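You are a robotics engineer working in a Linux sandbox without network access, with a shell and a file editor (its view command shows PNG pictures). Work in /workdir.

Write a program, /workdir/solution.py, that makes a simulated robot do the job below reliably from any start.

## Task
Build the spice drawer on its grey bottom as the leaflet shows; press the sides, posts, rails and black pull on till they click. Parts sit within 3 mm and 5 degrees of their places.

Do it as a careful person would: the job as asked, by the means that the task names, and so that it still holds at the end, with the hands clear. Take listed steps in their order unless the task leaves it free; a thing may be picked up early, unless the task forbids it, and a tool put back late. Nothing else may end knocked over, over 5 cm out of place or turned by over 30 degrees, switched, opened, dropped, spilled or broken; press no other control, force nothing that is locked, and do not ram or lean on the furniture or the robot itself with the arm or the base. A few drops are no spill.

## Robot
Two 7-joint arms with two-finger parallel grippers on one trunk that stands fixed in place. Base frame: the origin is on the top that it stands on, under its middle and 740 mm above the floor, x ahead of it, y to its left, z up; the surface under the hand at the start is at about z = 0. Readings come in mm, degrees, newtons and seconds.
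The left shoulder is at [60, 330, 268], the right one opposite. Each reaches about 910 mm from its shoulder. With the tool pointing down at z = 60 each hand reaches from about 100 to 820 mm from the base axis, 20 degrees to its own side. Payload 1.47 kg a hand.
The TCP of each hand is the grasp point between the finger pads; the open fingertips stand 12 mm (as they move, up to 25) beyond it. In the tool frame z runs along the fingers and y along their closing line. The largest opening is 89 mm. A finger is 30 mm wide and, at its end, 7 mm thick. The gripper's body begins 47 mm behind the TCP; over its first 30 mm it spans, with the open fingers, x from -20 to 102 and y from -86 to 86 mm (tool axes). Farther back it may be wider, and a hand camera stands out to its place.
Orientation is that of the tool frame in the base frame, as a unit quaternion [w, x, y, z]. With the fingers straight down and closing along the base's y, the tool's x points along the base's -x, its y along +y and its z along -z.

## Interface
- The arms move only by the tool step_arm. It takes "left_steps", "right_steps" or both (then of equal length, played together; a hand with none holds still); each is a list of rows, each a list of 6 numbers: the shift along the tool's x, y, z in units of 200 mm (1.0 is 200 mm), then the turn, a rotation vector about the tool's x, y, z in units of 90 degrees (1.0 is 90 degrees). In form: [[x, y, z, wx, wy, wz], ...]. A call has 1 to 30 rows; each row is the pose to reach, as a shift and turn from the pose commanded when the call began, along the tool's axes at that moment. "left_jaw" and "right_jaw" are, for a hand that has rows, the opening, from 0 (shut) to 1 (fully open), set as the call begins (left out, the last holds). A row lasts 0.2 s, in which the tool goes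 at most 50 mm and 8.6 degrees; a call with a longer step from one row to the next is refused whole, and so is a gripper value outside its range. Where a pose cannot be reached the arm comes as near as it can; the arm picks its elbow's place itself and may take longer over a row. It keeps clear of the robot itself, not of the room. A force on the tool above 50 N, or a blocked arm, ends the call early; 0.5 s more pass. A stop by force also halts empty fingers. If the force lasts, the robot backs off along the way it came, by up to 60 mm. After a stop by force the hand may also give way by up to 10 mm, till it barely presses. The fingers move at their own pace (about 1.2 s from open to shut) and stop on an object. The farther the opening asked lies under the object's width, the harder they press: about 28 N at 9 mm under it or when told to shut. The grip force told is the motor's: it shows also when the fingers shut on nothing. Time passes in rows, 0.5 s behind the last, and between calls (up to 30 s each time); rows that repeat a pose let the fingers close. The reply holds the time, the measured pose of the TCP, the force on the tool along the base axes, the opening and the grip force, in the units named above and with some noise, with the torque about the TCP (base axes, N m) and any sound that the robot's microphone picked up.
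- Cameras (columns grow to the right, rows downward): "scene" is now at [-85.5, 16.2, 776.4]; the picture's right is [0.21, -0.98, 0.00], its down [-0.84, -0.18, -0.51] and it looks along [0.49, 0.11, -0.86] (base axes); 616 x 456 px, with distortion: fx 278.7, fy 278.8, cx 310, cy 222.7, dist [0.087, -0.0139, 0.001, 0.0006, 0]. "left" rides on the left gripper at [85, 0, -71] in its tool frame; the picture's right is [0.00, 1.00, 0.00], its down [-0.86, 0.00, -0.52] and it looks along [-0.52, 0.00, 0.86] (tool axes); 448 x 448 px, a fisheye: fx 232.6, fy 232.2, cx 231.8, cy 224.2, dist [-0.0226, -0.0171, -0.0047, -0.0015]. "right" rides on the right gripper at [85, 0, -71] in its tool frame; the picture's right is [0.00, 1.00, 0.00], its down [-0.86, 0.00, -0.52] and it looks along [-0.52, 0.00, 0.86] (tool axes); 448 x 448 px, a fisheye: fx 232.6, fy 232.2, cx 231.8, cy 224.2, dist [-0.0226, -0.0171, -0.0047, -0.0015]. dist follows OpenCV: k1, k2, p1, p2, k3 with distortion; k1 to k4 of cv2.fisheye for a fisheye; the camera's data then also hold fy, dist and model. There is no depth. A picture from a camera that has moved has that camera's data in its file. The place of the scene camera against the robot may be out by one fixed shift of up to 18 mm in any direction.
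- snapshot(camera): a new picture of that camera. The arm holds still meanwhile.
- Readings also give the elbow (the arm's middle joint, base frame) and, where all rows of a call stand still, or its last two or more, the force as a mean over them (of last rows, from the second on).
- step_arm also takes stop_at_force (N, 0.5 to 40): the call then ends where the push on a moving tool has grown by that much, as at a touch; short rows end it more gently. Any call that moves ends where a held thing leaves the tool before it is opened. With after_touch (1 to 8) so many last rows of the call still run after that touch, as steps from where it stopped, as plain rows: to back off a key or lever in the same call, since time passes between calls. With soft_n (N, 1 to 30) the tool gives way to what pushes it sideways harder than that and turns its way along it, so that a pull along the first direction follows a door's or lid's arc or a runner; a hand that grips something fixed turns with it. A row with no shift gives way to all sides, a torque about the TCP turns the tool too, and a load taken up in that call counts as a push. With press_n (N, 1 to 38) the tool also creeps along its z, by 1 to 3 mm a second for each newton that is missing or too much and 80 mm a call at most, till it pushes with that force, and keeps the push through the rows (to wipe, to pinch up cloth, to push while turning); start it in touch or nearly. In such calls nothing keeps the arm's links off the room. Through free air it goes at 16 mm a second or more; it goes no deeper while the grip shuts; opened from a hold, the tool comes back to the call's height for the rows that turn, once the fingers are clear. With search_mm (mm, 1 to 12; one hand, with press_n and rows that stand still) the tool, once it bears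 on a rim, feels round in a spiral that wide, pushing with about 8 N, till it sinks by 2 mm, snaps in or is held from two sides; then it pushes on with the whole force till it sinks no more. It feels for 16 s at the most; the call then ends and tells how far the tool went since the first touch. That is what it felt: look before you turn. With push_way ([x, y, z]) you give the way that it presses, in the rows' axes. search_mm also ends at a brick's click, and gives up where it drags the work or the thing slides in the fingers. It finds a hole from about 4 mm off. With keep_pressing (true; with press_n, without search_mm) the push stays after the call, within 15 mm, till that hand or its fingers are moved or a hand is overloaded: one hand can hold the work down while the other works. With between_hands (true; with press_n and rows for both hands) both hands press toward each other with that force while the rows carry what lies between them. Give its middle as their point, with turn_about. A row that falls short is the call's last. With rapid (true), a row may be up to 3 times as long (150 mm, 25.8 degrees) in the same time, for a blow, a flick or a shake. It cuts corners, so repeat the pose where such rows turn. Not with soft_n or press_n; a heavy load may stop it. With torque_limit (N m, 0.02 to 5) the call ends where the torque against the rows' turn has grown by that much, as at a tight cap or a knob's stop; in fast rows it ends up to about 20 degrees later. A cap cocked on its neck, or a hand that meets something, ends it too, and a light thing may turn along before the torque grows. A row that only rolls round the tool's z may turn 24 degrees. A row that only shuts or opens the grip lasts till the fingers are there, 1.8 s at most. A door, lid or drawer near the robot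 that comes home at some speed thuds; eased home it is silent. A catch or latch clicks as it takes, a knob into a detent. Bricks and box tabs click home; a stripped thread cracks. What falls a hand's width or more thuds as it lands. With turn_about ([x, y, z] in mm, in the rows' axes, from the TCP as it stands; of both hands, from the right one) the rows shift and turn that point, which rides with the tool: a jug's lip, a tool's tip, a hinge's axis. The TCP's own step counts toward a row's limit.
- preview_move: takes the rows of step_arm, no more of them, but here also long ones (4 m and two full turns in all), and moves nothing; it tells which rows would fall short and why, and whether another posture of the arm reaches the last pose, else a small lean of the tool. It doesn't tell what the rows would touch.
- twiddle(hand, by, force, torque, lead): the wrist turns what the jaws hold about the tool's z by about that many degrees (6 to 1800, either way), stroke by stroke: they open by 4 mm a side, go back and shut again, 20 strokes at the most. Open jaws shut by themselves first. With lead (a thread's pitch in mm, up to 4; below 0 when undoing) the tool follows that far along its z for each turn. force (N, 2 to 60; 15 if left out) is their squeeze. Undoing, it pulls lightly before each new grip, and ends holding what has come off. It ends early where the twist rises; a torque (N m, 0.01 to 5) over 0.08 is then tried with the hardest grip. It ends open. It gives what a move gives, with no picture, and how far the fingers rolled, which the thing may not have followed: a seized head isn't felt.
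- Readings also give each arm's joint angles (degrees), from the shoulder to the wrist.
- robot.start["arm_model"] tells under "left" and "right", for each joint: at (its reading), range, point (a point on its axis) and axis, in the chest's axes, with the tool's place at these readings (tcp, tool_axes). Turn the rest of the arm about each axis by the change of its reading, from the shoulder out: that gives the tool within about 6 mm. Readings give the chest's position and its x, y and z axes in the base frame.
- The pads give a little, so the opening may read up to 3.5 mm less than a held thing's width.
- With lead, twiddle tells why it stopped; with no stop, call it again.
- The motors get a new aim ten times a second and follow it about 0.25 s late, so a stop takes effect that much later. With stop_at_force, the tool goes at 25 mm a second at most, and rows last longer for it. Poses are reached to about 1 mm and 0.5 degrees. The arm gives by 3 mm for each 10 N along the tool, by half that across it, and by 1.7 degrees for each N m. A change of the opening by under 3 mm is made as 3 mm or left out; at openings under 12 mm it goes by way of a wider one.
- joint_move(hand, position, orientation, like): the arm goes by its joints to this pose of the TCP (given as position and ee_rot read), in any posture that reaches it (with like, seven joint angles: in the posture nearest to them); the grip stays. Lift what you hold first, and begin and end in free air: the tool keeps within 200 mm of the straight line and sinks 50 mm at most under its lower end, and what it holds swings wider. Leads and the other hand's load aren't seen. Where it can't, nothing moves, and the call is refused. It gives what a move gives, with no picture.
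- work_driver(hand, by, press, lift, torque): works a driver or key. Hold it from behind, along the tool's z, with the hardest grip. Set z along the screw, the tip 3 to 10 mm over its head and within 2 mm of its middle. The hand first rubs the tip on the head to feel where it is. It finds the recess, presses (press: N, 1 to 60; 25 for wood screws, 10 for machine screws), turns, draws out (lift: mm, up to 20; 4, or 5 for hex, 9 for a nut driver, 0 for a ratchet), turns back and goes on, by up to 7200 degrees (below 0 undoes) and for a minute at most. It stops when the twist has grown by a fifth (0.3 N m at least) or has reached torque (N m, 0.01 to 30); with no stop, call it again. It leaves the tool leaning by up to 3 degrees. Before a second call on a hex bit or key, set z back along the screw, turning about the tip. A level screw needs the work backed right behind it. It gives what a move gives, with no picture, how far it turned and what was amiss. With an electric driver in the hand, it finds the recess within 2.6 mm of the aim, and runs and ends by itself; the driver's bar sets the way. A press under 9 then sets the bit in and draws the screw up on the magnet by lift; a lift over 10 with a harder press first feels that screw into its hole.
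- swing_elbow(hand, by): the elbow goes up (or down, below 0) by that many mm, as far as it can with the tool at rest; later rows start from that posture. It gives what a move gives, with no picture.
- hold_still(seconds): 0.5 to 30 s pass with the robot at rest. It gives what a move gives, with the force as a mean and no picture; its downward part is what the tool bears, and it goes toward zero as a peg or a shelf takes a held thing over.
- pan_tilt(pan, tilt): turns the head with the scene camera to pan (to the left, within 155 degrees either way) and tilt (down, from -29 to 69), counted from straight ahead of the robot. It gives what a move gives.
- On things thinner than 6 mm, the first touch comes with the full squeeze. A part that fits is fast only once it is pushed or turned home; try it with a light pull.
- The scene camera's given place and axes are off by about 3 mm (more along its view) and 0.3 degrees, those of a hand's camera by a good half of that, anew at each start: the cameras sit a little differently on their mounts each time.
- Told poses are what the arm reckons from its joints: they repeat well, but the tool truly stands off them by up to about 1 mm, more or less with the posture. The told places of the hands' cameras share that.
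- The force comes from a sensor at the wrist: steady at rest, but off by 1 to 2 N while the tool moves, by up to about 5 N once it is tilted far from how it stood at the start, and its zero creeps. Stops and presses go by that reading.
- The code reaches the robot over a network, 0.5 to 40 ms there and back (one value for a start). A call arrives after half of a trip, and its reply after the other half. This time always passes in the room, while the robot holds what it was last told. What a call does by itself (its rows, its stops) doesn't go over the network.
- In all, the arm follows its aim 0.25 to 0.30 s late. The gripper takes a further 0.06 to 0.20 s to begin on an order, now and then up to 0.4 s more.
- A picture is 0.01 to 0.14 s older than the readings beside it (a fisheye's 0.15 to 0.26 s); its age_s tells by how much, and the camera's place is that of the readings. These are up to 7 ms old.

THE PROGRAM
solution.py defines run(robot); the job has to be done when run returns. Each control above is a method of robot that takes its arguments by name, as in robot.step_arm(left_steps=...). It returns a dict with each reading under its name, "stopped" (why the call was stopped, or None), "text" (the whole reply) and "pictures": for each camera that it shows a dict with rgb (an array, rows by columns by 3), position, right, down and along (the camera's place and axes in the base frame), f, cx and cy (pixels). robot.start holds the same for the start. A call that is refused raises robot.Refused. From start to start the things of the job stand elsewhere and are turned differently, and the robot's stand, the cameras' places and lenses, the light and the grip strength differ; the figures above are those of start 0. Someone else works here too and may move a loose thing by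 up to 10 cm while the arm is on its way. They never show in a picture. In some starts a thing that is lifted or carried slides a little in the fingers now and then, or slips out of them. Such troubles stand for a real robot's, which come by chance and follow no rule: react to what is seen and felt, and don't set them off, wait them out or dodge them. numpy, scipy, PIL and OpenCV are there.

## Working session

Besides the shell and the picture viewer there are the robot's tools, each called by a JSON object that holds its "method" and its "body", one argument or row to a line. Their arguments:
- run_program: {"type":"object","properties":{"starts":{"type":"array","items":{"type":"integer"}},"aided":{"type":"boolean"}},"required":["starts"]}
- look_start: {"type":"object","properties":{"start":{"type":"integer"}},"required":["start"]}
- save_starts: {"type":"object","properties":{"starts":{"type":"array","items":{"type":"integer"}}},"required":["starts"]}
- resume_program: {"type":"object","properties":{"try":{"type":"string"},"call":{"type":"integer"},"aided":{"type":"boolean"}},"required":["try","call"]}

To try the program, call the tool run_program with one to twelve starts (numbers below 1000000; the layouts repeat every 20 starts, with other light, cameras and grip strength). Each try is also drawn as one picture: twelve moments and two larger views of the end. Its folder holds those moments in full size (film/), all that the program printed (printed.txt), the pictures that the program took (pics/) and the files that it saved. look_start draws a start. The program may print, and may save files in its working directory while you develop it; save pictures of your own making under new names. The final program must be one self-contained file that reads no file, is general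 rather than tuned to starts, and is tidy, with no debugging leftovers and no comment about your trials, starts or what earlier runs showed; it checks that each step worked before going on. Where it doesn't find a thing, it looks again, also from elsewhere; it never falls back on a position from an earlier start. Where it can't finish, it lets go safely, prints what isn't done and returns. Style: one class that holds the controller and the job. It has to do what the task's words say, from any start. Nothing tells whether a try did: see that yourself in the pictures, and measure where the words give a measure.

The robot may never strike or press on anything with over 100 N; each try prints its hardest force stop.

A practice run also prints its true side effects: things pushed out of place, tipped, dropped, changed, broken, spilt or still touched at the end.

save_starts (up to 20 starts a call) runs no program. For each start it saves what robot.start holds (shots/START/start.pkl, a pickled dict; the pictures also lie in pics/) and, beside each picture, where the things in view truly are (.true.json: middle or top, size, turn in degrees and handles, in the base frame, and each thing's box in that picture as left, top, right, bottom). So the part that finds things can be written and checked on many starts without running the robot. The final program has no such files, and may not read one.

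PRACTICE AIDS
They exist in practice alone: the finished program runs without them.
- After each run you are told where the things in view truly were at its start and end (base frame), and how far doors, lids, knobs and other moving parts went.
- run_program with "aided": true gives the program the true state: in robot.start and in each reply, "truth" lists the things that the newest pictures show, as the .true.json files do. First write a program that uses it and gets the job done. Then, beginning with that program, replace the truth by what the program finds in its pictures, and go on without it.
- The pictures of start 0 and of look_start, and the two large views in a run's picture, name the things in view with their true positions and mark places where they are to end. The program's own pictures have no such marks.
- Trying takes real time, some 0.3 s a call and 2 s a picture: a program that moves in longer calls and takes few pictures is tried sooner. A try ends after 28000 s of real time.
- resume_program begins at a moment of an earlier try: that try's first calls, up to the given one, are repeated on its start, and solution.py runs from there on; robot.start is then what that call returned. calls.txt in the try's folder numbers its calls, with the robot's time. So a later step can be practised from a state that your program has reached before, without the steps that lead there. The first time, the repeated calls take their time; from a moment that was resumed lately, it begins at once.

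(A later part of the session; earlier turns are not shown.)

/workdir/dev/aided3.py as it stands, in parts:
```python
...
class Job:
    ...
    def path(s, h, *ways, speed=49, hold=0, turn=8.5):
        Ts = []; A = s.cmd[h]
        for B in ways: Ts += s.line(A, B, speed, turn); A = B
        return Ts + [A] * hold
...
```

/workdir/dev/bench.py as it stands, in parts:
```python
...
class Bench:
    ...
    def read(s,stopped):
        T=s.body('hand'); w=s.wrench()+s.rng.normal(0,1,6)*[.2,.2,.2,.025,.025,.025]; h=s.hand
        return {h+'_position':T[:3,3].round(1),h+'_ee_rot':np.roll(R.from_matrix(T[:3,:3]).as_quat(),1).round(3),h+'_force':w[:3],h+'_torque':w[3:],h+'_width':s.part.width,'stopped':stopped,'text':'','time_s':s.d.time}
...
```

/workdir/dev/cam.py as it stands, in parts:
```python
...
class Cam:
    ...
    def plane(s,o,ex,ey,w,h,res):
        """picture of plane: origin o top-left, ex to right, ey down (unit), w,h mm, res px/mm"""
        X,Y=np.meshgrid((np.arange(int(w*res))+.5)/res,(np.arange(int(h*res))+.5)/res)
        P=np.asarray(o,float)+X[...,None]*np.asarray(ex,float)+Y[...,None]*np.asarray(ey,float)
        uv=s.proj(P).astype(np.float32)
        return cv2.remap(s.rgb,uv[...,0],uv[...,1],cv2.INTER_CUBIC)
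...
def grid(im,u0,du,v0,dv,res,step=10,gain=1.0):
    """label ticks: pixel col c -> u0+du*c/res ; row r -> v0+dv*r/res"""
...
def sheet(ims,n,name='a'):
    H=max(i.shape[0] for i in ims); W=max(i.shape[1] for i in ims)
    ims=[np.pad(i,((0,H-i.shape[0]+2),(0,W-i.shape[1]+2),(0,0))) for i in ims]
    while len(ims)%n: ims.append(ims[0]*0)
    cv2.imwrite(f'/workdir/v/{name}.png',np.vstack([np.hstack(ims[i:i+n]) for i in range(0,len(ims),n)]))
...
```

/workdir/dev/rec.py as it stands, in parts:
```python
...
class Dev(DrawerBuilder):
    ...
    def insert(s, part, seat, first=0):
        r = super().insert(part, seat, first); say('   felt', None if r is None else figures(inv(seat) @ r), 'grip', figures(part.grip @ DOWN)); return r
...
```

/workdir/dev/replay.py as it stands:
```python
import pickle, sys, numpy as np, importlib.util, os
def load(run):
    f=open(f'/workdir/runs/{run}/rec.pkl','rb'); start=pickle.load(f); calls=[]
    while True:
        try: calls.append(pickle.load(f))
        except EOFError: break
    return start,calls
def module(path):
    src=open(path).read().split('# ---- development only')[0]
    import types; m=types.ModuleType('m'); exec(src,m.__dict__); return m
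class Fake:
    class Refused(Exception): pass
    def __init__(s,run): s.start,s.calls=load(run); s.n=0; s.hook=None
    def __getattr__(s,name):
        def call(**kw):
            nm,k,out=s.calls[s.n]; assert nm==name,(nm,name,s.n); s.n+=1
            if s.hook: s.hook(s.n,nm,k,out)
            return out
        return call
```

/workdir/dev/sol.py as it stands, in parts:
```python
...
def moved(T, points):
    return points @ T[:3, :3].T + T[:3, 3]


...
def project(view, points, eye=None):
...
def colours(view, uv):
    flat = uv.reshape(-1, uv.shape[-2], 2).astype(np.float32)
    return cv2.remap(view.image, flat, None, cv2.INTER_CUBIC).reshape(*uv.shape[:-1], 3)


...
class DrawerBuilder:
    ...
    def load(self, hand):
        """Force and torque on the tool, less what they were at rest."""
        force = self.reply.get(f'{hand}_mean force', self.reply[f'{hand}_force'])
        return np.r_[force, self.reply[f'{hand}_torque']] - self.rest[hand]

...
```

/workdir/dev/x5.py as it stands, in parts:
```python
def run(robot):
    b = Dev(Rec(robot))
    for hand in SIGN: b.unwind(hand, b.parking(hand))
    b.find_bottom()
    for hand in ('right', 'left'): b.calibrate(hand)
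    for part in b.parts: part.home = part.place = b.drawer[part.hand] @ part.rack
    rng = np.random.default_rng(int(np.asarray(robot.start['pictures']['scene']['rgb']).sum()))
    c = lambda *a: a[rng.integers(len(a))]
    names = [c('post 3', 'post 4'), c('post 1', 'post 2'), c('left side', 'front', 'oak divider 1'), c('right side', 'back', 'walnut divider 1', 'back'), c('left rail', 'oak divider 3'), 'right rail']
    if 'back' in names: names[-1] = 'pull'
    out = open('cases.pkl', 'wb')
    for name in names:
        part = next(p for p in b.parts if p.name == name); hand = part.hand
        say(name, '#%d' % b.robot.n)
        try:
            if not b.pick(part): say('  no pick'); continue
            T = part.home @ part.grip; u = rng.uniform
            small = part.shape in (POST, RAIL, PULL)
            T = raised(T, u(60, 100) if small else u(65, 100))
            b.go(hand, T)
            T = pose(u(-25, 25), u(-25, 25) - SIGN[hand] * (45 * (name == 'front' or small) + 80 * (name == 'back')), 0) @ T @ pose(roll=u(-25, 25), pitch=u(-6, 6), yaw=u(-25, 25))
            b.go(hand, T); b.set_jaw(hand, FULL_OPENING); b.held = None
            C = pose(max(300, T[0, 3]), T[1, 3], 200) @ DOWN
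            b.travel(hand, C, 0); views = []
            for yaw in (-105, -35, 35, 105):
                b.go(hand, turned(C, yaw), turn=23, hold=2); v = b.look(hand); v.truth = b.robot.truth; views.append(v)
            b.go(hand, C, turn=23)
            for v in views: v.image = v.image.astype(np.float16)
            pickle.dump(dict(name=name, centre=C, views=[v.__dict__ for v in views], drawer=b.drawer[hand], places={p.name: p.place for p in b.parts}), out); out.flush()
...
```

```bash
cd /workdir; sed -i "s/small = part.shape in (POST, RAIL, PULL)/small = any(part.shape is f for f in (POST, RAIL, PULL))/; s/names = \[c('post 3', 'post 4'), c('post 1', 'post 2'), /names = [/" dev/x5.py; cat dev/sol.py dev/rec.py dev/x5.py > solution.py; ls -la runs/031_start100; grep -c "no pick" runs/031*/dev.txt | tr '\n' ' '; grep -B3 "no pick" runs/031_start102/dev.txt runs/031_start111/dev.txt runs/031_start121/dev.txt| cut -c1-140
```

```text
total 24944
drwxr-xr-x  4 agent agent     4096 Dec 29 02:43 .
drwxr-xr-x 71 agent agent     4096 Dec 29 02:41 ..
-rw-r--r--  1 agent agent     1245 Jan  1  1970 calls.txt
-rw-r--r--  1 agent agent  9668023 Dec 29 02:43 cases.pkl
-rw-r--r--  1 agent agent      598 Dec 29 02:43 dev.txt
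drwxr-xr-x  2 agent agent     4096 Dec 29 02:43 film
-rw-r--r--  1 agent agent  1436204 Jan  1  1970 film.png
drwxr-xr-x  2 agent agent     4096 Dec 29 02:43 pics
-rw-r--r--  1 agent agent      465 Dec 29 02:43 printed.txt
-rw-r--r--  1 agent agent 14354846 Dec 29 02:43 rec.pkl
-rw-r--r--  1 agent agent    48899 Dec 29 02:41 solution.py
runs/031_start100/dev.txt:0 runs/031_start102/dev.txt:1 runs/031_start104/dev.txt:0 runs/031_start111/dev.txt:1 runs/031_start112/dev.txt:0 runs/031_start113/dev.txt:0 runs/031_start117/dev.txt:0 runs/031_start121/dev.txt:3 runs/031_start125/dev.txt:0 runs/031_start128/dev.txt:2 runs/031_start102/dev.txt-oak divider 1 #60
runs/031_start102/dev.txt-   fit locate [-0.33 -0.58  0.17  0.    0.    0.01] 0.81 52
runs/031_start102/dev.txt-      STOP stopped in row 6 (left hand): the force on the tool changed by as much as was asked; the commanded pose
runs/031_start102/dev.txt:  no pick
--
runs/031_start111/dev.txt-oak divider 1 #60
runs/031_start111/dev.txt-   fit locate [ 0.05 -0.09 -0.    0.    0.   -0.11] 0.84 52
runs/031_start111/dev.txt-      STOP stopped in row 6 (left hand): the force on the tool changed by as much as was asked; the commanded pose
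runs/031_start111/dev.txt:  no pick
--
runs/031_start121/dev.txt-oak divider 1 #60
runs/031_start121/dev.txt-   fit locate [-0.48 -0.13  0.15  0.    0.    0.01] 0.79 52
runs/031_start121/dev.txt-      STOP stopped in row 6 (left hand): the force on the tool changed by as much as was asked; the commanded pose
runs/031_start121/dev.txt:  no pick
runs/031_start121/dev.txt-walnut divider 1 #66
runs/031_start121/dev.txt-   fit locate [-0.13 -0.47  0.06  0.    0.   -0.18] 0.82 50
runs/031_start121/dev.txt-      STOP stopped in row 6 (right hand): the force on the tool changed by as much as was asked; the commanded pos
runs/031_start121/dev.txt:  no pick
runs/031_start121/dev.txt-left rail #73
runs/031_start121/dev.txt-   fit locate [-1.5  -0.85 -0.04  0.    0.    0.  ] 0.88 46
runs/031_start121/dev.txt-      STOP stopped in row 6 (left hand): the force on the tool changed by as much as was asked; the commanded pose
runs/031_start121/dev.txt:  no pick
```

```bash
cd /workdir; python - <<'E'
s=open('/workdir/dev/x5.py').read()
s=s.replace("""names = [c('left side', 'front', 'oak divider 1'), c('right side', 'back', 'walnut divider 1', 'back'), c('left rail', 'oak divider 3'), 'right rail']""",
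"""names = c(['left side', 'oak divider 3'], ['front', 'left rail'], ['oak divider 2', 'front']) + c(['right side', 'back'], ['walnut divider 2', 'back'], ['back']) + ['right rail', 'pull']""").replace("    if 'back' in names: names[-1] = 'pull'\n","")
s=s.replace("+ 80 * (name == 'back')","+ 130 * (name == 'back') + 20 * (name == 'right rail')")
open('/workdir/dev/x5.py','w').write(s)
E
grep -n "names =" dev/x5.py; cat dev/sol.py dev/rec.py dev/x5.py > solution.py
cat > dev/g1.py <<'E'
import sys; sys.path.insert(0,'/workdir/dev')
from replay import *
import cam,cv2
from scipy.spatial.transform import Rotation as Rot
ims=[]
for run,n,h,ax in (('030_start2',69,'left',1),('028_start0',103,'left',1),('030_start2',65,'left',0)):
    s,c=load(run); p=dict(list(c[n-1][2]['pictures'].values())[0]); p['rgb']=np.ascontiguousarray(np.asarray(p['rgb'])[...,::-1]); C=cam.Cam(p)
    o=c[n-2][2]; R=Rot.from_quat(np.roll(o[h+'_ee_rot'],-1)).as_matrix(); t=np.array(o[h+'_position'])
    im=C.plane(t-110*R[:,ax]-130*R[:,2],R[:,ax],R[:,2],220,170,2.8); ims.append(cam.grid(im,-110,1,-130,1,2.8,20,1.3))
cam.sheet(ims,3,'a')
E
python dev/g1.py
```

```text
9:    names = c(['left side', 'oak divider 3'], ['front', 'left rail'], ['oak divider 2', 'front']) + c(['right side', 'back'], ['walnut divider 2', 'back'], ['back']) + ['right rail', 'pull']
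```

View /workdir/v/a.png

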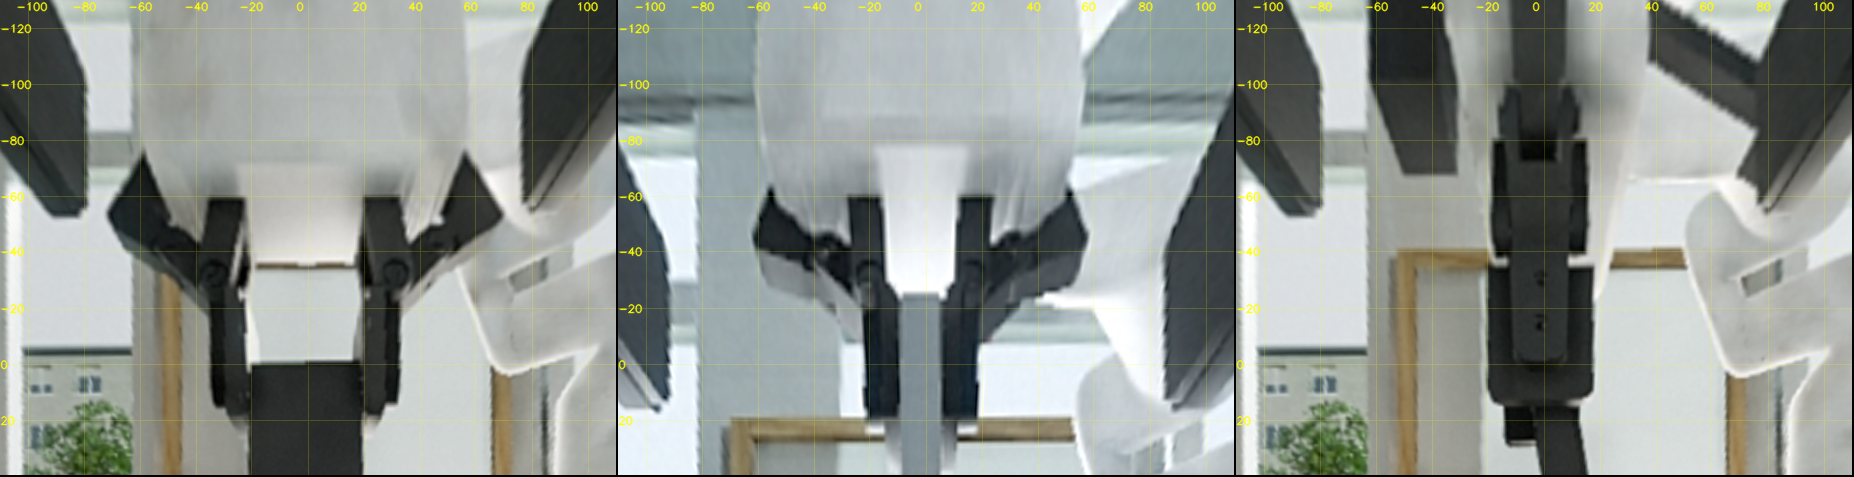

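{"method": "run_program", "body": {
  "starts": [100,102,104,111,112,113,117],
  "aided": true
}}

```text
start 100: the program ran to its end; ended at 177 s after 137 calls; force stops 0; side effects: none; picture: runs/032_start100/film.png
truly, at the start (base frame, mm): drawer back middle [355.0, -232.0, 43.0], turned 0.0 degrees; oak drawer front middle [355.0, 549.0, 71.0], turned 180.0 degrees; oak divider middle [355.0, 352.0, 38.0], turned 0.0 degrees; oak divider middle [355.0, 392.0, 38.0], turned 0.0 degrees; oak divider middle [355.0, 432.0, 38.0], turned 0.0 degrees; walnut divider middle [355.0, -112.0, 38.0], turned 0.0 degrees; walnut divider middle [355.0, -152.0, 38.0], turned 0.0 degrees; walnut divider middle [355.0, -192.0, 38.0], turned 0.0 degrees; left drawer side middle [355.0, 310.0, 50.0], turned -90.0 degrees; right drawer side middle [355.0, -70.0, 50.0], turned -90.0 degrees; rail post middle [445.0, 485.0, 39.0], turned -90.0 degrees; rail post middle [490.0, 485.0, 39.0], turned -90.0 degrees; rail post middle [405.0, -285.0, 39.0], turned -90.0 degrees; rail post middle [460.0, -285.0, 39.0], turned -90.0 degrees; gallery rail middle [305.0, 483.0, 34.0], turned -90.0 degrees; gallery rail middle [305.0, -332.0, 34.0], turned -90.0 degrees
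truly, at the end (base frame, mm): drawer back middle [366.0, -174.0, 53.0], turned 0.0 degrees; oak drawer front middle [355.0, 549.0, 71.0], turned 180.0 degrees; oak divider middle [355.0, 352.0, 38.0], turned 0.0 degrees; oak divider middle [355.0, 390.0, 38.0], turned 0.0 degrees; oak divider middle [363.0, 435.0, 34.0], turned 12.0 degrees; walnut divider middle [355.0, -111.0, 38.0], turned 0.0 degrees; walnut divider middle [359.0, -163.0, 30.0], turned -1.0 degrees; walnut divider middle [355.0, -194.0, 38.0], turned 0.0 degrees; left drawer side middle [358.0, 273.0, 37.0], turned -90.0 degrees; right drawer side middle [355.0, -70.0, 50.0], turned -90.0 degrees; rail post middle [445.0, 485.0, 39.0], turned -90.0 degrees; rail post middle [490.0, 485.0, 39.0], turned -90.0 degrees; rail post middle [405.0, -285.0, 39.0], turned -90.0 degrees; rail post middle [460.0, -285.0, 39.0], turned -90.0 degrees; gallery rail middle [305.0, 483.0, 34.0], turned -90.0 degrees; gallery rail middle [300.0, -218.0, 30.0], turned 0.0 degrees

start 102: the program ran to its end; ended at 181 s after 141 calls; force stops 0; side effects: none; picture: runs/032_start102/film.png
truly, at the start (base frame, mm): drawer back middle [305.0, -182.0, 43.0], turned 0.0 degrees; oak drawer front middle [305.0, 599.0, 71.0], turned 180.0 degrees; oak divider middle [305.0, 402.0, 38.0], turned 0.0 degrees; oak divider middle [305.0, 442.0, 38.0], turned 0.0 degrees; oak divider middle [305.0, 482.0, 38.0], turned 0.0 degrees; walnut divider middle [305.0, -62.0, 38.0], turned 0.0 degrees; walnut divider middle [305.0, -102.0, 38.0], turned 0.0 degrees; walnut divider middle [305.0, -142.0, 38.0], turned 0.0 degrees; left drawer side middle [305.0, 360.0, 50.0], turned -90.0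 degrees; right drawer side middle [305.0, -20.0, 50.0], turned -90.0 degrees; rail post middle [395.0, 535.0, 39.0], turned -90.0 degrees; rail post middle [440.0, 535.0, 39.0], turned -90.0 degrees; rail post middle [355.0, -235.0, 39.0], turned -90.0 degrees; rail post middle [410.0, -235.0, 39.0], turned -90.0 degrees; gallery rail middle [255.0, 533.0, 34.0], turned -90.0 degrees; gallery rail middle [255.0, -282.0, 34.0], turned -90.0 degrees
truly, at the end (base frame, mm): drawer back middle [306.0, -107.0, 39.0], turned 1.0 degrees; oak drawer front middle [305.0, 599.0, 71.0], turned 180.0 degrees; oak divider middle [306.0, 401.0, 38.0], turned 0.0 degrees; oak divider middle [305.0, 442.0, 38.0], turned 0.0 degrees; oak divider middle [292.0, 493.0, 30.0], turned -3.0 degrees; walnut divider middle [305.0, -62.0, 38.0], turned 0.0 degrees; walnut divider middle [281.0, -109.0, 30.0], turned 4.0 degrees; walnut divider middle [305.0, -143.0, 38.0], turned 0.0 degrees; left drawer side middle [283.0, 338.0, 36.0], turned -90.0 degrees; right drawer side middle [305.0, -20.0, 50.0], turned -90.0 degrees; rail post middle [395.0, 535.0, 39.0], turned -90.0 degrees; rail post middle [440.0, 535.0, 39.0], turned -90.0 degrees; rail post middle [355.0, -235.0, 39.0], turned -90.0 degrees; rail post middle [410.0, -235.0, 39.0], turned -90.0 degrees; gallery rail middle [255.0, 533.0, 34.0], turned -90.0 degrees; gallery rail middle [224.0, -210.0, 21.0], turned -116.0 degrees

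start 104: the program ran to its end; ended at 163 s after 124 calls; force stops 0; side effects: none; picture: runs/032_start104/film.png
truly, at the start (base frame, mm): drawer back middle [355.0, -332.0, 43.0], turned 0.0 degrees; oak drawer front middle [355.0, 449.0, 71.0], turned 180.0 degrees; oak divider middle [355.0, 252.0, 38.0], turned 0.0 degrees; oak divider middle [355.0, 292.0, 38.0], turned 0.0 degrees; oak divider middle [355.0, 332.0, 38.0], turned 0.0 degrees; walnut divider middle [355.0, -212.0, 38.0], turned 0.0 degrees; walnut divider middle [355.0, -252.0, 38.0], turned 0.0 degrees; walnut divider middle [355.0, -292.0, 38.0], turned 0.0 degrees; left drawer side middle [355.0, 210.0, 50.0], turned -90.0 degrees; right drawer side middle [355.0, -170.0, 50.0], turned -90.0 degrees; rail post middle [445.0, 385.0, 39.0], turned -90.0 degrees; rail post middle [490.0, 385.0, 39.0], turned -90.0 degrees; rail post middle [405.0, -385.0, 39.0], turned -90.0 degrees; rail post middle [460.0, -385.0, 39.0], turned -90.0 degrees; gallery rail middle [305.0, 383.0, 34.0], turned -90.0 degrees; gallery rail middle [305.0, -432.0, 34.0], turned -90.0 degrees
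truly, at the end (base frame, mm): drawer back middle [354.0, -215.0, 70.0], turned -26.0 degrees; oak drawer front middle [353.0, 474.0, 45.0], turned 172.0 degrees; oak divider middle [355.0, 252.0, 38.0], turned 0.0 degrees; oak divider middle [367.0, 296.0, 30.0], turned 5.0 degrees; oak divider middle [355.0, 332.0, 38.0], turned 0.0 degrees; walnut divider middle [355.0, -213.0, 38.0], turned 0.0 degrees; walnut divider middle [370.0, -246.0, 30.0], turned -4.0 degrees; walnut divider middle [355.0, -294.0, 38.0], turned 0.0 degrees; left drawer side middle [355.0, 210.0, 50.0], turned -90.0 degrees; right drawer side middle [355.0, -170.0, 50.0], turned -90.0 degrees; rail post middle [445.0, 385.0, 39.0], turned -91.0 degrees; rail post middle [490.0, 385.0, 39.0], turned -90.0 degrees; rail post middle [405.0, -385.0, 39.0], turned -90.0 degrees; rail post middle [460.0, -385.0, 39.0], turned -90.0 degrees; gallery rail middle [305.0, 383.0, 34.0], turned -90.0 degrees; gallery rail middle [298.0, -342.0, 31.0], turned -91.0 degrees

start 111: the program ran to its end; ended at 154 s after 118 calls; force stops 0; side effects: none; picture: runs/032_start111/film.png
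truly, at the start (base frame, mm): drawer back middle [355.0, -282.0, 43.0], turned 0.0 degrees; oak drawer front middle [355.0, 499.0, 71.0], turned -180.0 degrees; oak divider middle [355.0, 302.0, 38.0], turned 0.0 degrees; oak divider middle [355.0, 342.0, 38.0], turned 0.0 degrees; oak divider middle [355.0, 382.0, 38.0], turned 0.0 degrees; walnut divider middle [355.0, -162.0, 38.0], turned 0.0 degrees; walnut divider middle [355.0, -202.0, 38.0], turned 0.0 degrees; walnut divider middle [355.0, -242.0, 38.0], turned 0.0 degrees; left drawer side middle [355.0, 260.0, 50.0], turned -90.0 degrees; right drawer side middle [355.0, -120.0, 50.0], turned -90.0 degrees; rail post middle [445.0, 435.0, 39.0], turned -90.0 degrees; rail post middle [490.0, 435.0, 39.0], turned -90.0 degrees; rail post middle [405.0, -335.0, 39.0], turned -90.0 degrees; rail post middle [460.0, -335.0, 39.0], turned -90.0 degrees; gallery rail middle [305.0, 433.0, 34.0], turned -90.0 degrees; gallery rail middle [305.0, -382.0, 34.0], turned -90.0 degrees
truly, at the end (base frame, mm): drawer back middle [348.0, -176.0, 51.0], turned 0.0 degrees; oak drawer front middle [352.0, 563.0, 34.0], turned 180.0 degrees; oak divider middle [355.0, 301.0, 38.0], turned 0.0 degrees; oak divider middle [362.0, 343.0, 30.0], turned -5.0 degrees; oak divider middle [355.0, 382.0, 38.0], turned 0.0 degrees; walnut divider middle [355.0, -160.0, 38.0], turned 0.0 degrees; walnut divider middle [355.0, -202.0, 38.0], turned 0.0 degrees; walnut divider middle [355.0, -242.0, 38.0], turned 0.0 degrees; left drawer side middle [355.0, 260.0, 50.0], turned -90.0 degrees; right drawer side middle [355.0, -120.0, 50.0], turned -90.0 degrees; rail post middle [445.0, 435.0, 39.0], turned -90.0 degrees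; rail post middle [490.0, 435.0, 39.0], turned -90.0 degrees; rail post middle [405.0, -335.0, 39.0], turned -88.0 degrees; rail post middle [460.0, -335.0, 39.0], turned -90.0 degrees; gallery rail middle [305.0, 433.0, 34.0], turned -90.0 degrees; gallery rail middle [310.0, -291.0, 40.0], turned 180.0 degrees

start 112: the program ran to its end; ended at 156 s after 113 calls; force stops 0; side effects: none; picture: runs/032_start112/film.png
truly, at the start (base frame, mm): drawer back middle [305.0, -132.0, 43.0], turned 0.0 degrees; oak drawer front middle [305.0, 649.0, 71.0], turned 180.0 degrees; oak divider middle [305.0, 452.0, 38.0], turned 0.0 degrees; oak divider middle [305.0, 492.0, 38.0], turned 0.0 degrees; oak divider middle [305.0, 532.0, 38.0], turned 0.0 degrees; walnut divider middle [305.0, -12.0, 38.0], turned 0.0 degrees; walnut divider middle [305.0, -52.0, 38.0], turned 0.0 degrees; walnut divider middle [305.0, -92.0, 38.0], turned 0.0 degrees; left drawer side middle [305.0, 410.0, 50.0], turned -90.0 degrees; right drawer side middle [305.0, 30.0, 50.0], turned -90.0 degrees; rail post middle [395.0, 585.0, 39.0], turned -90.0 degrees; rail post middle [440.0, 585.0, 39.0], turned -90.0 degrees; rail post middle [355.0, -185.0, 39.0], turned -90.0 degrees; rail post middle [410.0, -185.0, 39.0], turned -90.0 degrees; gallery rail middle [255.0, 583.0, 34.0], turned -90.0 degrees; gallery rail middle [255.0, -232.0, 34.0], turned -90.0 degrees
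truly, at the end (base frame, mm): drawer back middle [268.0, -31.0, 50.0], turned 0.0 degrees; oak drawer front middle [365.0, 592.0, 58.0], turned -161.0 degrees; oak divider middle [305.0, 452.0, 38.0], turned 0.0 degrees; oak divider middle [305.0, 492.0, 38.0], turned 0.0 degrees; oak divider middle [305.0, 532.0, 38.0], turned 0.0 degrees; walnut divider middle [305.0, -11.0, 38.0], turned 0.0 degrees; walnut divider middle [305.0, -53.0, 38.0], turned 0.0 degrees; walnut divider middle [305.0, -92.0, 38.0], turned 0.0 degrees; left drawer side middle [305.0, 410.0, 50.0], turned -90.0 degrees; right drawer side middle [320.0, 36.0, 50.0], turned -74.0 degrees; rail post middle [355.0, -185.0, 39.0], turned -90.0 degrees; rail post middle [410.0, -185.0, 39.0], turned -90.0 degrees; gallery rail middle [254.0, 582.0, 34.0], turned -90.0 degrees; gallery rail middle [234.0, -128.0, 30.0], turned 99.0 degrees; edge pull middle [234.0, -184.0, 32.0], turned 0.0 degrees

start 113: the program ran to its end; ended at 142 s after 107 calls; force stops 0; side effects: none; picture: runs/032_start113/film.png
truly, at the start (base frame, mm): drawer back middle [305.0, -332.0, 43.0], turned 0.0 degrees; oak drawer front middle [305.0, 449.0, 71.0], turned -180.0 degrees; oak divider middle [305.0, 252.0, 38.0], turned 0.0 degrees; oak divider middle [305.0, 292.0, 38.0], turned 0.0 degrees; oak divider middle [305.0, 332.0, 38.0], turned 0.0 degrees; walnut divider middle [305.0, -212.0, 38.0], turned 0.0 degrees; walnut divider middle [305.0, -252.0, 38.0], turned 0.0 degrees; walnut divider middle [305.0, -292.0, 38.0], turned 0.0 degrees; left drawer side middle [305.0, 210.0, 50.0], turned -90.0 degrees; right drawer side middle [305.0, -170.0, 50.0], turned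 -90.0 degrees; rail post middle [395.0, 385.0, 39.0], turned -90.0 degrees; rail post middle [440.0, 385.0, 39.0], turned -90.0 degrees; rail post middle [355.0, -385.0, 39.0], turned -90.0 degrees; rail post middle [410.0, -385.0, 39.0], turned -90.0 degrees; gallery rail middle [255.0, 383.0, 34.0], turned -90.0 degrees; gallery rail middle [255.0, -432.0, 34.0], turned -90.0 degrees
truly, at the end (base frame, mm): drawer back middle [296.0, -243.0, 54.0], turned 0.0 degrees; oak drawer front middle [305.0, 449.0, 71.0], turned 180.0 degrees; oak divider middle [305.0, 252.0, 38.0], turned 0.0 degrees; oak divider middle [305.0, 292.0, 38.0], turned 0.0 degrees; oak divider middle [287.0, 327.0, 30.0], turned -2.0 degrees; walnut divider middle [305.0, -212.0, 38.0], turned 0.0 degrees; walnut divider middle [305.0, -254.0, 38.0], turned 0.0 degrees; walnut divider middle [305.0, -292.0, 38.0], turned 0.0 degrees; left drawer side middle [285.0, 208.0, 50.0], turned -104.0 degrees; right drawer side middle [305.0, -170.0, 50.0], turned -90.0 degrees; rail post middle [395.0, 385.0, 39.0], turned -90.0 degrees; rail post middle [440.0, 385.0, 39.0], turned -90.0 degrees; rail post middle [355.0, -385.0, 39.0], turned -90.0 degrees; rail post middle [410.0, -385.0, 39.0], turned -90.0 degrees; gallery rail middle [255.0, 383.0, 34.0], turned -90.0 degrees; gallery rail middle [245.0, -339.0, 31.0], turned -84.0 degrees

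start 117: the program ran to its end; ended at 168 s after 128 calls; force stops 0; side effects: none; picture: runs/032_start117/film.png
truly, at the start (base frame, mm): drawer back middle [305.0, -282.0, 43.0], turned 0.0 degrees; oak drawer front middle [305.0, 499.0, 71.0], turned -180.0 degrees; oak divider middle [305.0, 302.0, 38.0], turned 0.0 degrees; oak divider middle [305.0, 342.0, 38.0], turned 0.0 degrees; oak divider middle [305.0, 382.0, 38.0], turned 0.0 degrees; walnut divider middle [305.0, -162.0, 38.0], turned 0.0 degrees; walnut divider middle [305.0, -202.0, 38.0], turned 0.0 degrees; walnut divider middle [305.0, -242.0, 38.0], turned 0.0 degrees; left drawer side middle [305.0, 260.0, 50.0], turned -90.0 degrees; right drawer side middle [305.0, -120.0, 50.0], turned -90.0 degrees; rail post middle [395.0, 435.0, 39.0], turned -90.0 degrees; rail post middle [440.0, 435.0, 39.0], turned -90.0 degrees; rail post middle [355.0, -335.0, 39.0], turned -90.0 degrees; rail post middle [410.0, -335.0, 39.0], turned -90.0 degrees; gallery rail middle [255.0, 433.0, 34.0], turned -90.0 degrees; gallery rail middle [255.0, -382.0, 34.0], turned -90.0 degrees
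truly, at the end (base frame, mm): drawer back middle [294.0, -148.0, 47.0], turned 0.0 degrees; oak drawer front middle [301.0, 567.0, 33.0], turned -180.0 degrees; oak divider middle [305.0, 300.0, 38.0], turned 0.0 degrees; oak divider middle [312.0, 325.0, 36.0], turned 0.0 degrees; oak divider middle [305.0, 382.0, 38.0], turned 0.0 degrees; walnut divider middle [305.0, -163.0, 38.0], turned 0.0 degrees; walnut divider middle [332.0, -201.0, 30.0], turned -2.0 degrees; walnut divider middle [305.0, -242.0, 38.0], turned 0.0 degrees; left drawer side middle [305.0, 260.0, 50.0], turned -90.0 degrees; right drawer side middle [305.0, -120.0, 50.0], turned -90.0 degrees; rail post middle [395.0, 435.0, 39.0], turned -90.0 degrees; rail post middle [440.0, 435.0, 39.0], turned -90.0 degrees; rail post middle [355.0, -335.0, 39.0], turned -90.0 degrees; rail post middle [410.0, -335.0, 39.0], turned -90.0 degrees; gallery rail middle [256.0, 433.0, 34.0], turned -90.0 degrees; gallery rail middle [237.0, -312.0, 45.0], turned -90.0 degrees
```

```bash
cd /workdir; mkdir -p data; for d in runs/031_* runs/032_*; do cp $d/cases.pkl data/$(basename $d).pkl; done; cat > dev/cases.py <<'E'
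import sys, pickle, glob, types, numpy as np
sys.path.insert(0,'/workdir/dev')
from types import SimpleNamespace as Record
import cam, cv2
np.set_printoptions(precision=1,suppress=True,linewidth=170)
def mod(*files):
    m=types.ModuleType('m'); exec('\n'.join(open('/workdir/dev/'+f).read() for f in files or ('sol.py',)),m.__dict__); return m
KIND={'post':'post','side':'side','back':'back','front':'front','oak':'oak div','walnut':'walnut','rail':'gallery','pull':'pull'}
def cases(pat='*'):
    for f in sorted(glob.glob(f'/workdir/data/{pat}.pkl')):
        h=open(f,'rb'); i=0
        while True:
            try: c=Record(**pickle.load(h))
            except EOFError: break
            c.id=f.split('/')[-1][:-4].replace('_start','_')+'_%d'%i; i+=1
            c.views=[Record(**v) for v in c.views]
            for v in c.views: v.image=v.image.astype(np.float32)
            key=next(v for k,v in KIND.items() if k in c.name)
            ts=[t for v in c.views for t in v.truth if key in t['name'] and (key!='side' or c.name[:4] in t['name'])]
            others=[T[:2,3] for n,T in c.places.items() if n!=c.name and T[2,3]>-100 and n.split()[0 if key!='gallery' else 1]==c.name.split()[0 if key!='gallery' else 1]]
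            ts=[t for t in ts if all(np.linalg.norm(t['centre'][:2]-o)>6 for o in others) and abs(t['centre'][1]-c.centre[1,3])<200]
            c.true=min(ts,key=lambda t:np.linalg.norm(t['centre'][:2]-c.centre[:2,3])) if ts else None
            yield c
def gam(im,g=.75): return np.ascontiguousarray((255*(np.clip(im,0,255)/255.)**g).astype(np.uint8)[...,::-1])
E
cat > dev/c1.py <<'E'
from cases import *
m=mod(); ims=[]
for c in cases('031*'):
    print(c.id,c.name,c.true and (c.true['centre'],c.true['yaw'],c.true['tilt']))
    if c.true:
        for v in c.views[1::2]:
            u,w=m.project(v,np.array(c.true['centre'],float)).astype(int); im=np.pad(gam(v.image),((40,40),(40,40),(0,0)))[w:w+80,u:u+80]
            ims.append(cv2.resize(im,None,fx=2.4,fy=2.4,interpolation=cv2.INTER_CUBIC))
cam.sheet(ims,8,'a')
for c in cases('032*'): print(c.id,c.name,c.true and (c.true['centre'],c.true['yaw'],c.true['tilt']))
E
cd dev; python c1.py
```

```text
031_100_0 post 3 ([426.0, 403.0, 24.0], -77.0, 110)
031_100_1 post 1 ([404.0, -251.0, 20.0], 117.0, 90)
031_102_0 post 3 ([355.0, 518.0, 20.0], -2.0, 90)
031_102_1 post 1 ([337.0, -185.0, 91.0], -67.0, 0)
031_104_0 post 4 ([473.0, 301.0, 35.0], -88.0, 17)
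031_104_1 post 1 ([424.0, -359.0, 20.0], 124.0, 90)
031_111_0 post 4 ([467.0, 424.0, 20.0], -90.0, 90)
031_111_1 post 2 ([467.0, -294.0, 27.0], -98.0, 58)
031_112_0 post 4 ([426.0, 518.0, 20.0], -180.0, 90)
031_112_1 post 1 ([372.0, -116.0, 34.0], -39.0, 24)
031_113_0 post 3 ([385.0, 360.0, 24.0], -44.0, 70)
031_113_1 post 2 ([420.0, -348.0, 24.0], -101.0, 68)
031_117_0 post 4 ([412.0, 417.0, 26.0], -106.0, 61)
031_117_1 post 1 ([342.0, -315.0, 20.0], -42.0, 90)
031_121_0 post 4 ([495.0, 434.0, 20.0], -151.0, 90)
031_121_1 post 2 ([487.0, -220.0, 20.0], 10.0, 90)
031_125_0 post 3 ([422.0, 415.0, 20.0], -52.0, 90)
031_125_1 post 1 ([418.0, -217.0, 35.0], -109.0, 1)
031_128_0 post 3 ([396.0, 508.0, 27.0], -31.0, 59)
031_128_1 post 1 ([365.0, -166.0, 20.0], 100.0, 90)
032_100_0 left side ([358.0, 273.0, 37.0], -90.0, 86)
032_100_1 oak divider 3 ([363.0, 435.0, 34.0], 12.0, 62)
032_100_2 walnut divider 2 ([359.0, -163.0, 30.0], -1.0, 90)
032_100_3 back ([366.0, -175.0, 54.0], 0.0, 54)Traceback (most recent call last):
  File "/workdir/dev/c1.py", line 10, in <module>
    for c in cases('032*'): print(c.id,c.name,c.true and (c.true['centre'],c.true['yaw'],c.true['tilt']))
             ~~~~~^^^^^^^^
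  File "/workdir/dev/cases.py", line 20, in cases
    others=[T[:2,3] for n,T in c.places.items() if n!=c.name and T[2,3]>-100 and n.split()[0 if key!='gallery' else 1]==c.name.split()[0 if key!='gallery' else 1]]
                                                                                 ~~~~~~~~~^^^^^^^^^^^^^^^^^^^^^^^^^^^^
IndexError: list index out of range
```

View /workdir/v/a.png

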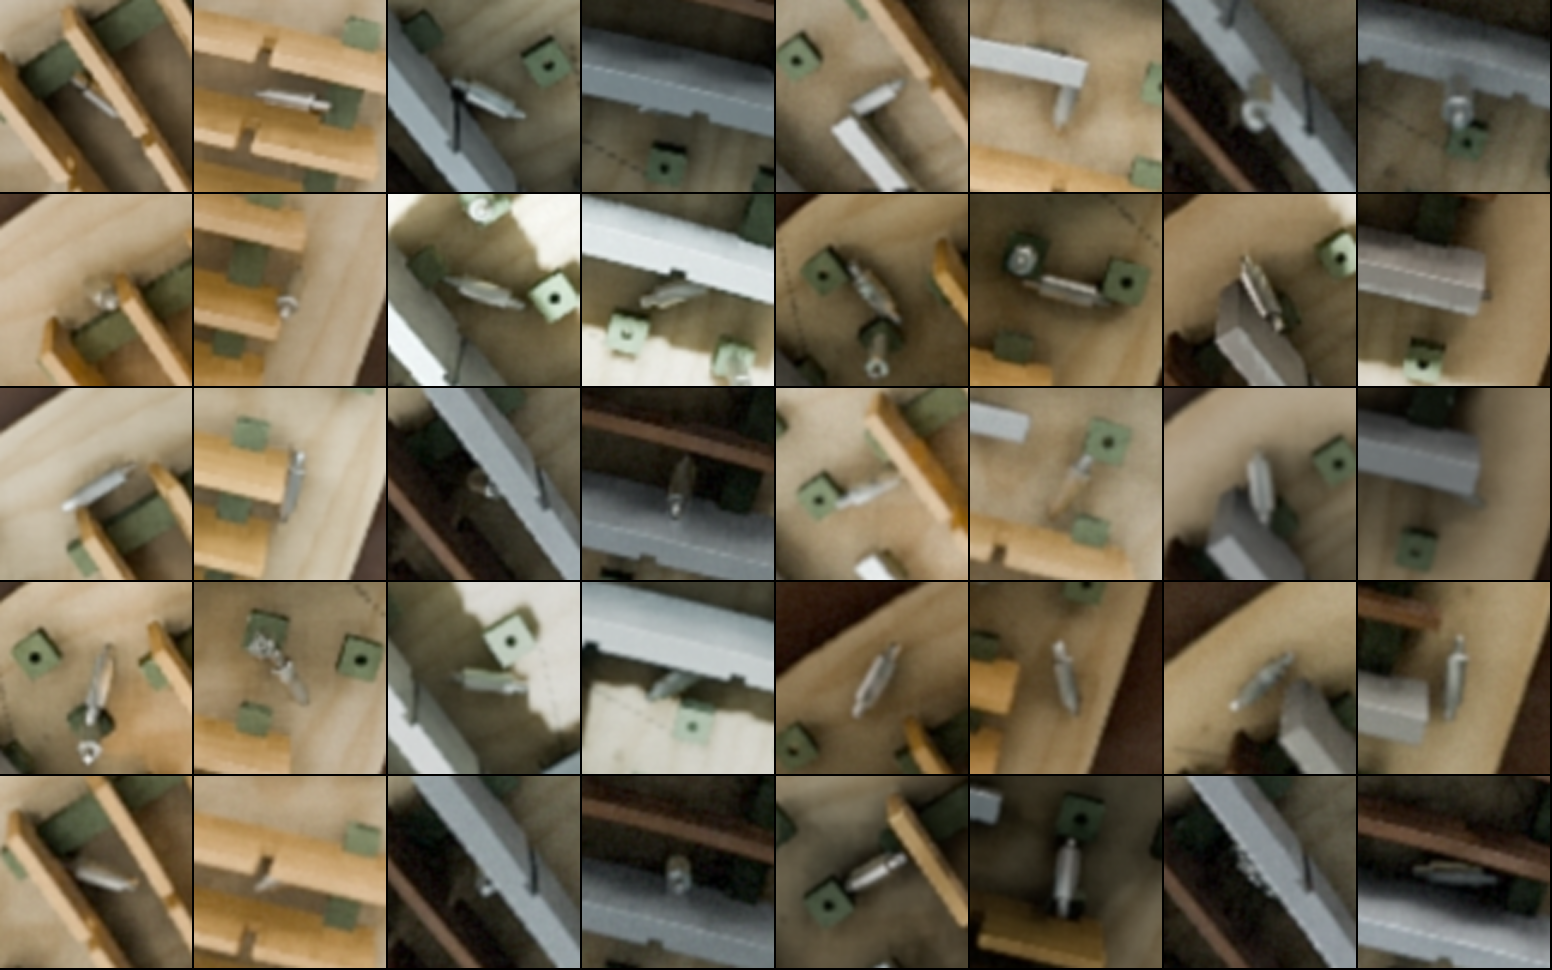

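```bash
cd /workdir/dev; python - <<'E'
s=open('cases.py').read()
s=s.replace("n.split()[0 if key!='gallery' else 1]==c.name.split()[0 if key!='gallery' else 1]","n.split()[0 if key!='gallery' else -1]==c.name.split()[0 if key!='gallery' else -1]")
open('cases.py','w').write(s)
E
cat > c2.py <<'E'
from cases import *
m=mod(); out=[]
for cid,k in(('031_112_0',1),('031_121_1',2)):
  for c in cases('031_start'+cid[4:7]):
    if c.id!=cid: continue
    v=c.views[k]; D=c.drawer; s=2.2; y0,y1=(250,500) if v.hand=='left' else (-500,-250)
    x,y=np.mgrid[190:-220:-1/s,y1:y0:-1/s]
    im=gam(m.colours(v,m.project(v,m.moved(D,np.stack([x,y,0*x-16],-1)))))
    out.append(cam.grid(im,y1,-1,190,-1,s,20))
cam.sheet(out,2,'a')
for c in cases('032*'): print(c.id,c.name,c.true and (c.true['centre'],c.true['yaw'],c.true['tilt']),end='; ')
E
python c2.py
```

```text
032_100_0 left side ([358.0, 273.0, 37.0], -90.0, 86); 032_100_1 oak divider 3 ([363.0, 435.0, 34.0], 12.0, 62); 032_100_2 walnut divider 2 ([359.0, -163.0, 30.0], -1.0, 90); 032_100_3 back ([366.0, -175.0, 54.0], 0.0, 54); 032_100_4 right rail ([297.0, -292.0, 45.0], -111.0, 8); 032_100_5 pull None; 032_102_0 left side ([283.0, 338.0, 36.0], -90.0, 87); 032_102_1 oak divider 3 ([292.0, 493.0, 30.0], -3.0, 90); 032_102_2 walnut divider 2 ([281.0, -110.0, 30.0], 4.0, 90); 032_102_3 back ([306.0, -110.0, 39.0], 0.0, 90); 032_102_4 right rail ([246.0, -246.0, 44.0], 90.0, 98); 032_102_5 pull None; 032_104_0 oak divider 2 ([367.0, 296.0, 30.0], 5.0, 90); 032_104_1 front ([353.0, 474.0, 45.0], 172.0, 90); 032_104_2 walnut divider 2 ([369.0, -246.0, 30.0], -4.0, 90); 032_104_3 back ([354.0, -215.0, 70.0], -26.0, 66); 032_104_4 right rail ([297.0, -342.0, 31.0], -91.0, 5); 032_111_0 oak divider 2 ([362.0, 343.0, 30.0], -5.0, 90); 032_111_1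 front ([352.0, 563.0, 34.0], 180.0, 109); 032_111_2 back ([348.0, -176.0, 51.0], 0.0, 139); 032_111_3 right rail ([316.0, -347.0, 44.0], -109.0, 8); 032_111_4 pull None; 032_112_0 front ([365.0, 592.0, 58.0], -161.0, 77); 032_112_1 right side ([320.0, 36.0, 50.0], -74.0, 0); 032_112_2 back ([268.0, -31.0, 50.0], 0.0, 32); 032_112_3 right rail ([240.0, -143.0, 38.0], -67.0, 22); 032_113_0 left side ([285.0, 208.0, 50.0], -104.0, 0); 032_113_1 oak divider 3 ([287.0, 327.0, 30.0], -2.0, 90); 032_113_2 back ([296.0, -243.0, 54.0], 0.0, 27); 032_113_3 right rail ([245.0, -339.0, 31.0], -84.0, 5); 032_117_0 oak divider 2 ([312.0, 325.0, 36.0], 0.0, 69); 032_117_1 front ([301.0, 567.0, 33.0], -180.0, 108); 032_117_2 walnut divider 2 ([332.0, -201.0, 30.0], -2.0, 90); 032_117_3 back ([294.0, -148.0, 47.0], 0.0, 28); 032_117_4 right rail ([237.0, -312.0, 45.0], -90.0, 74); 
```

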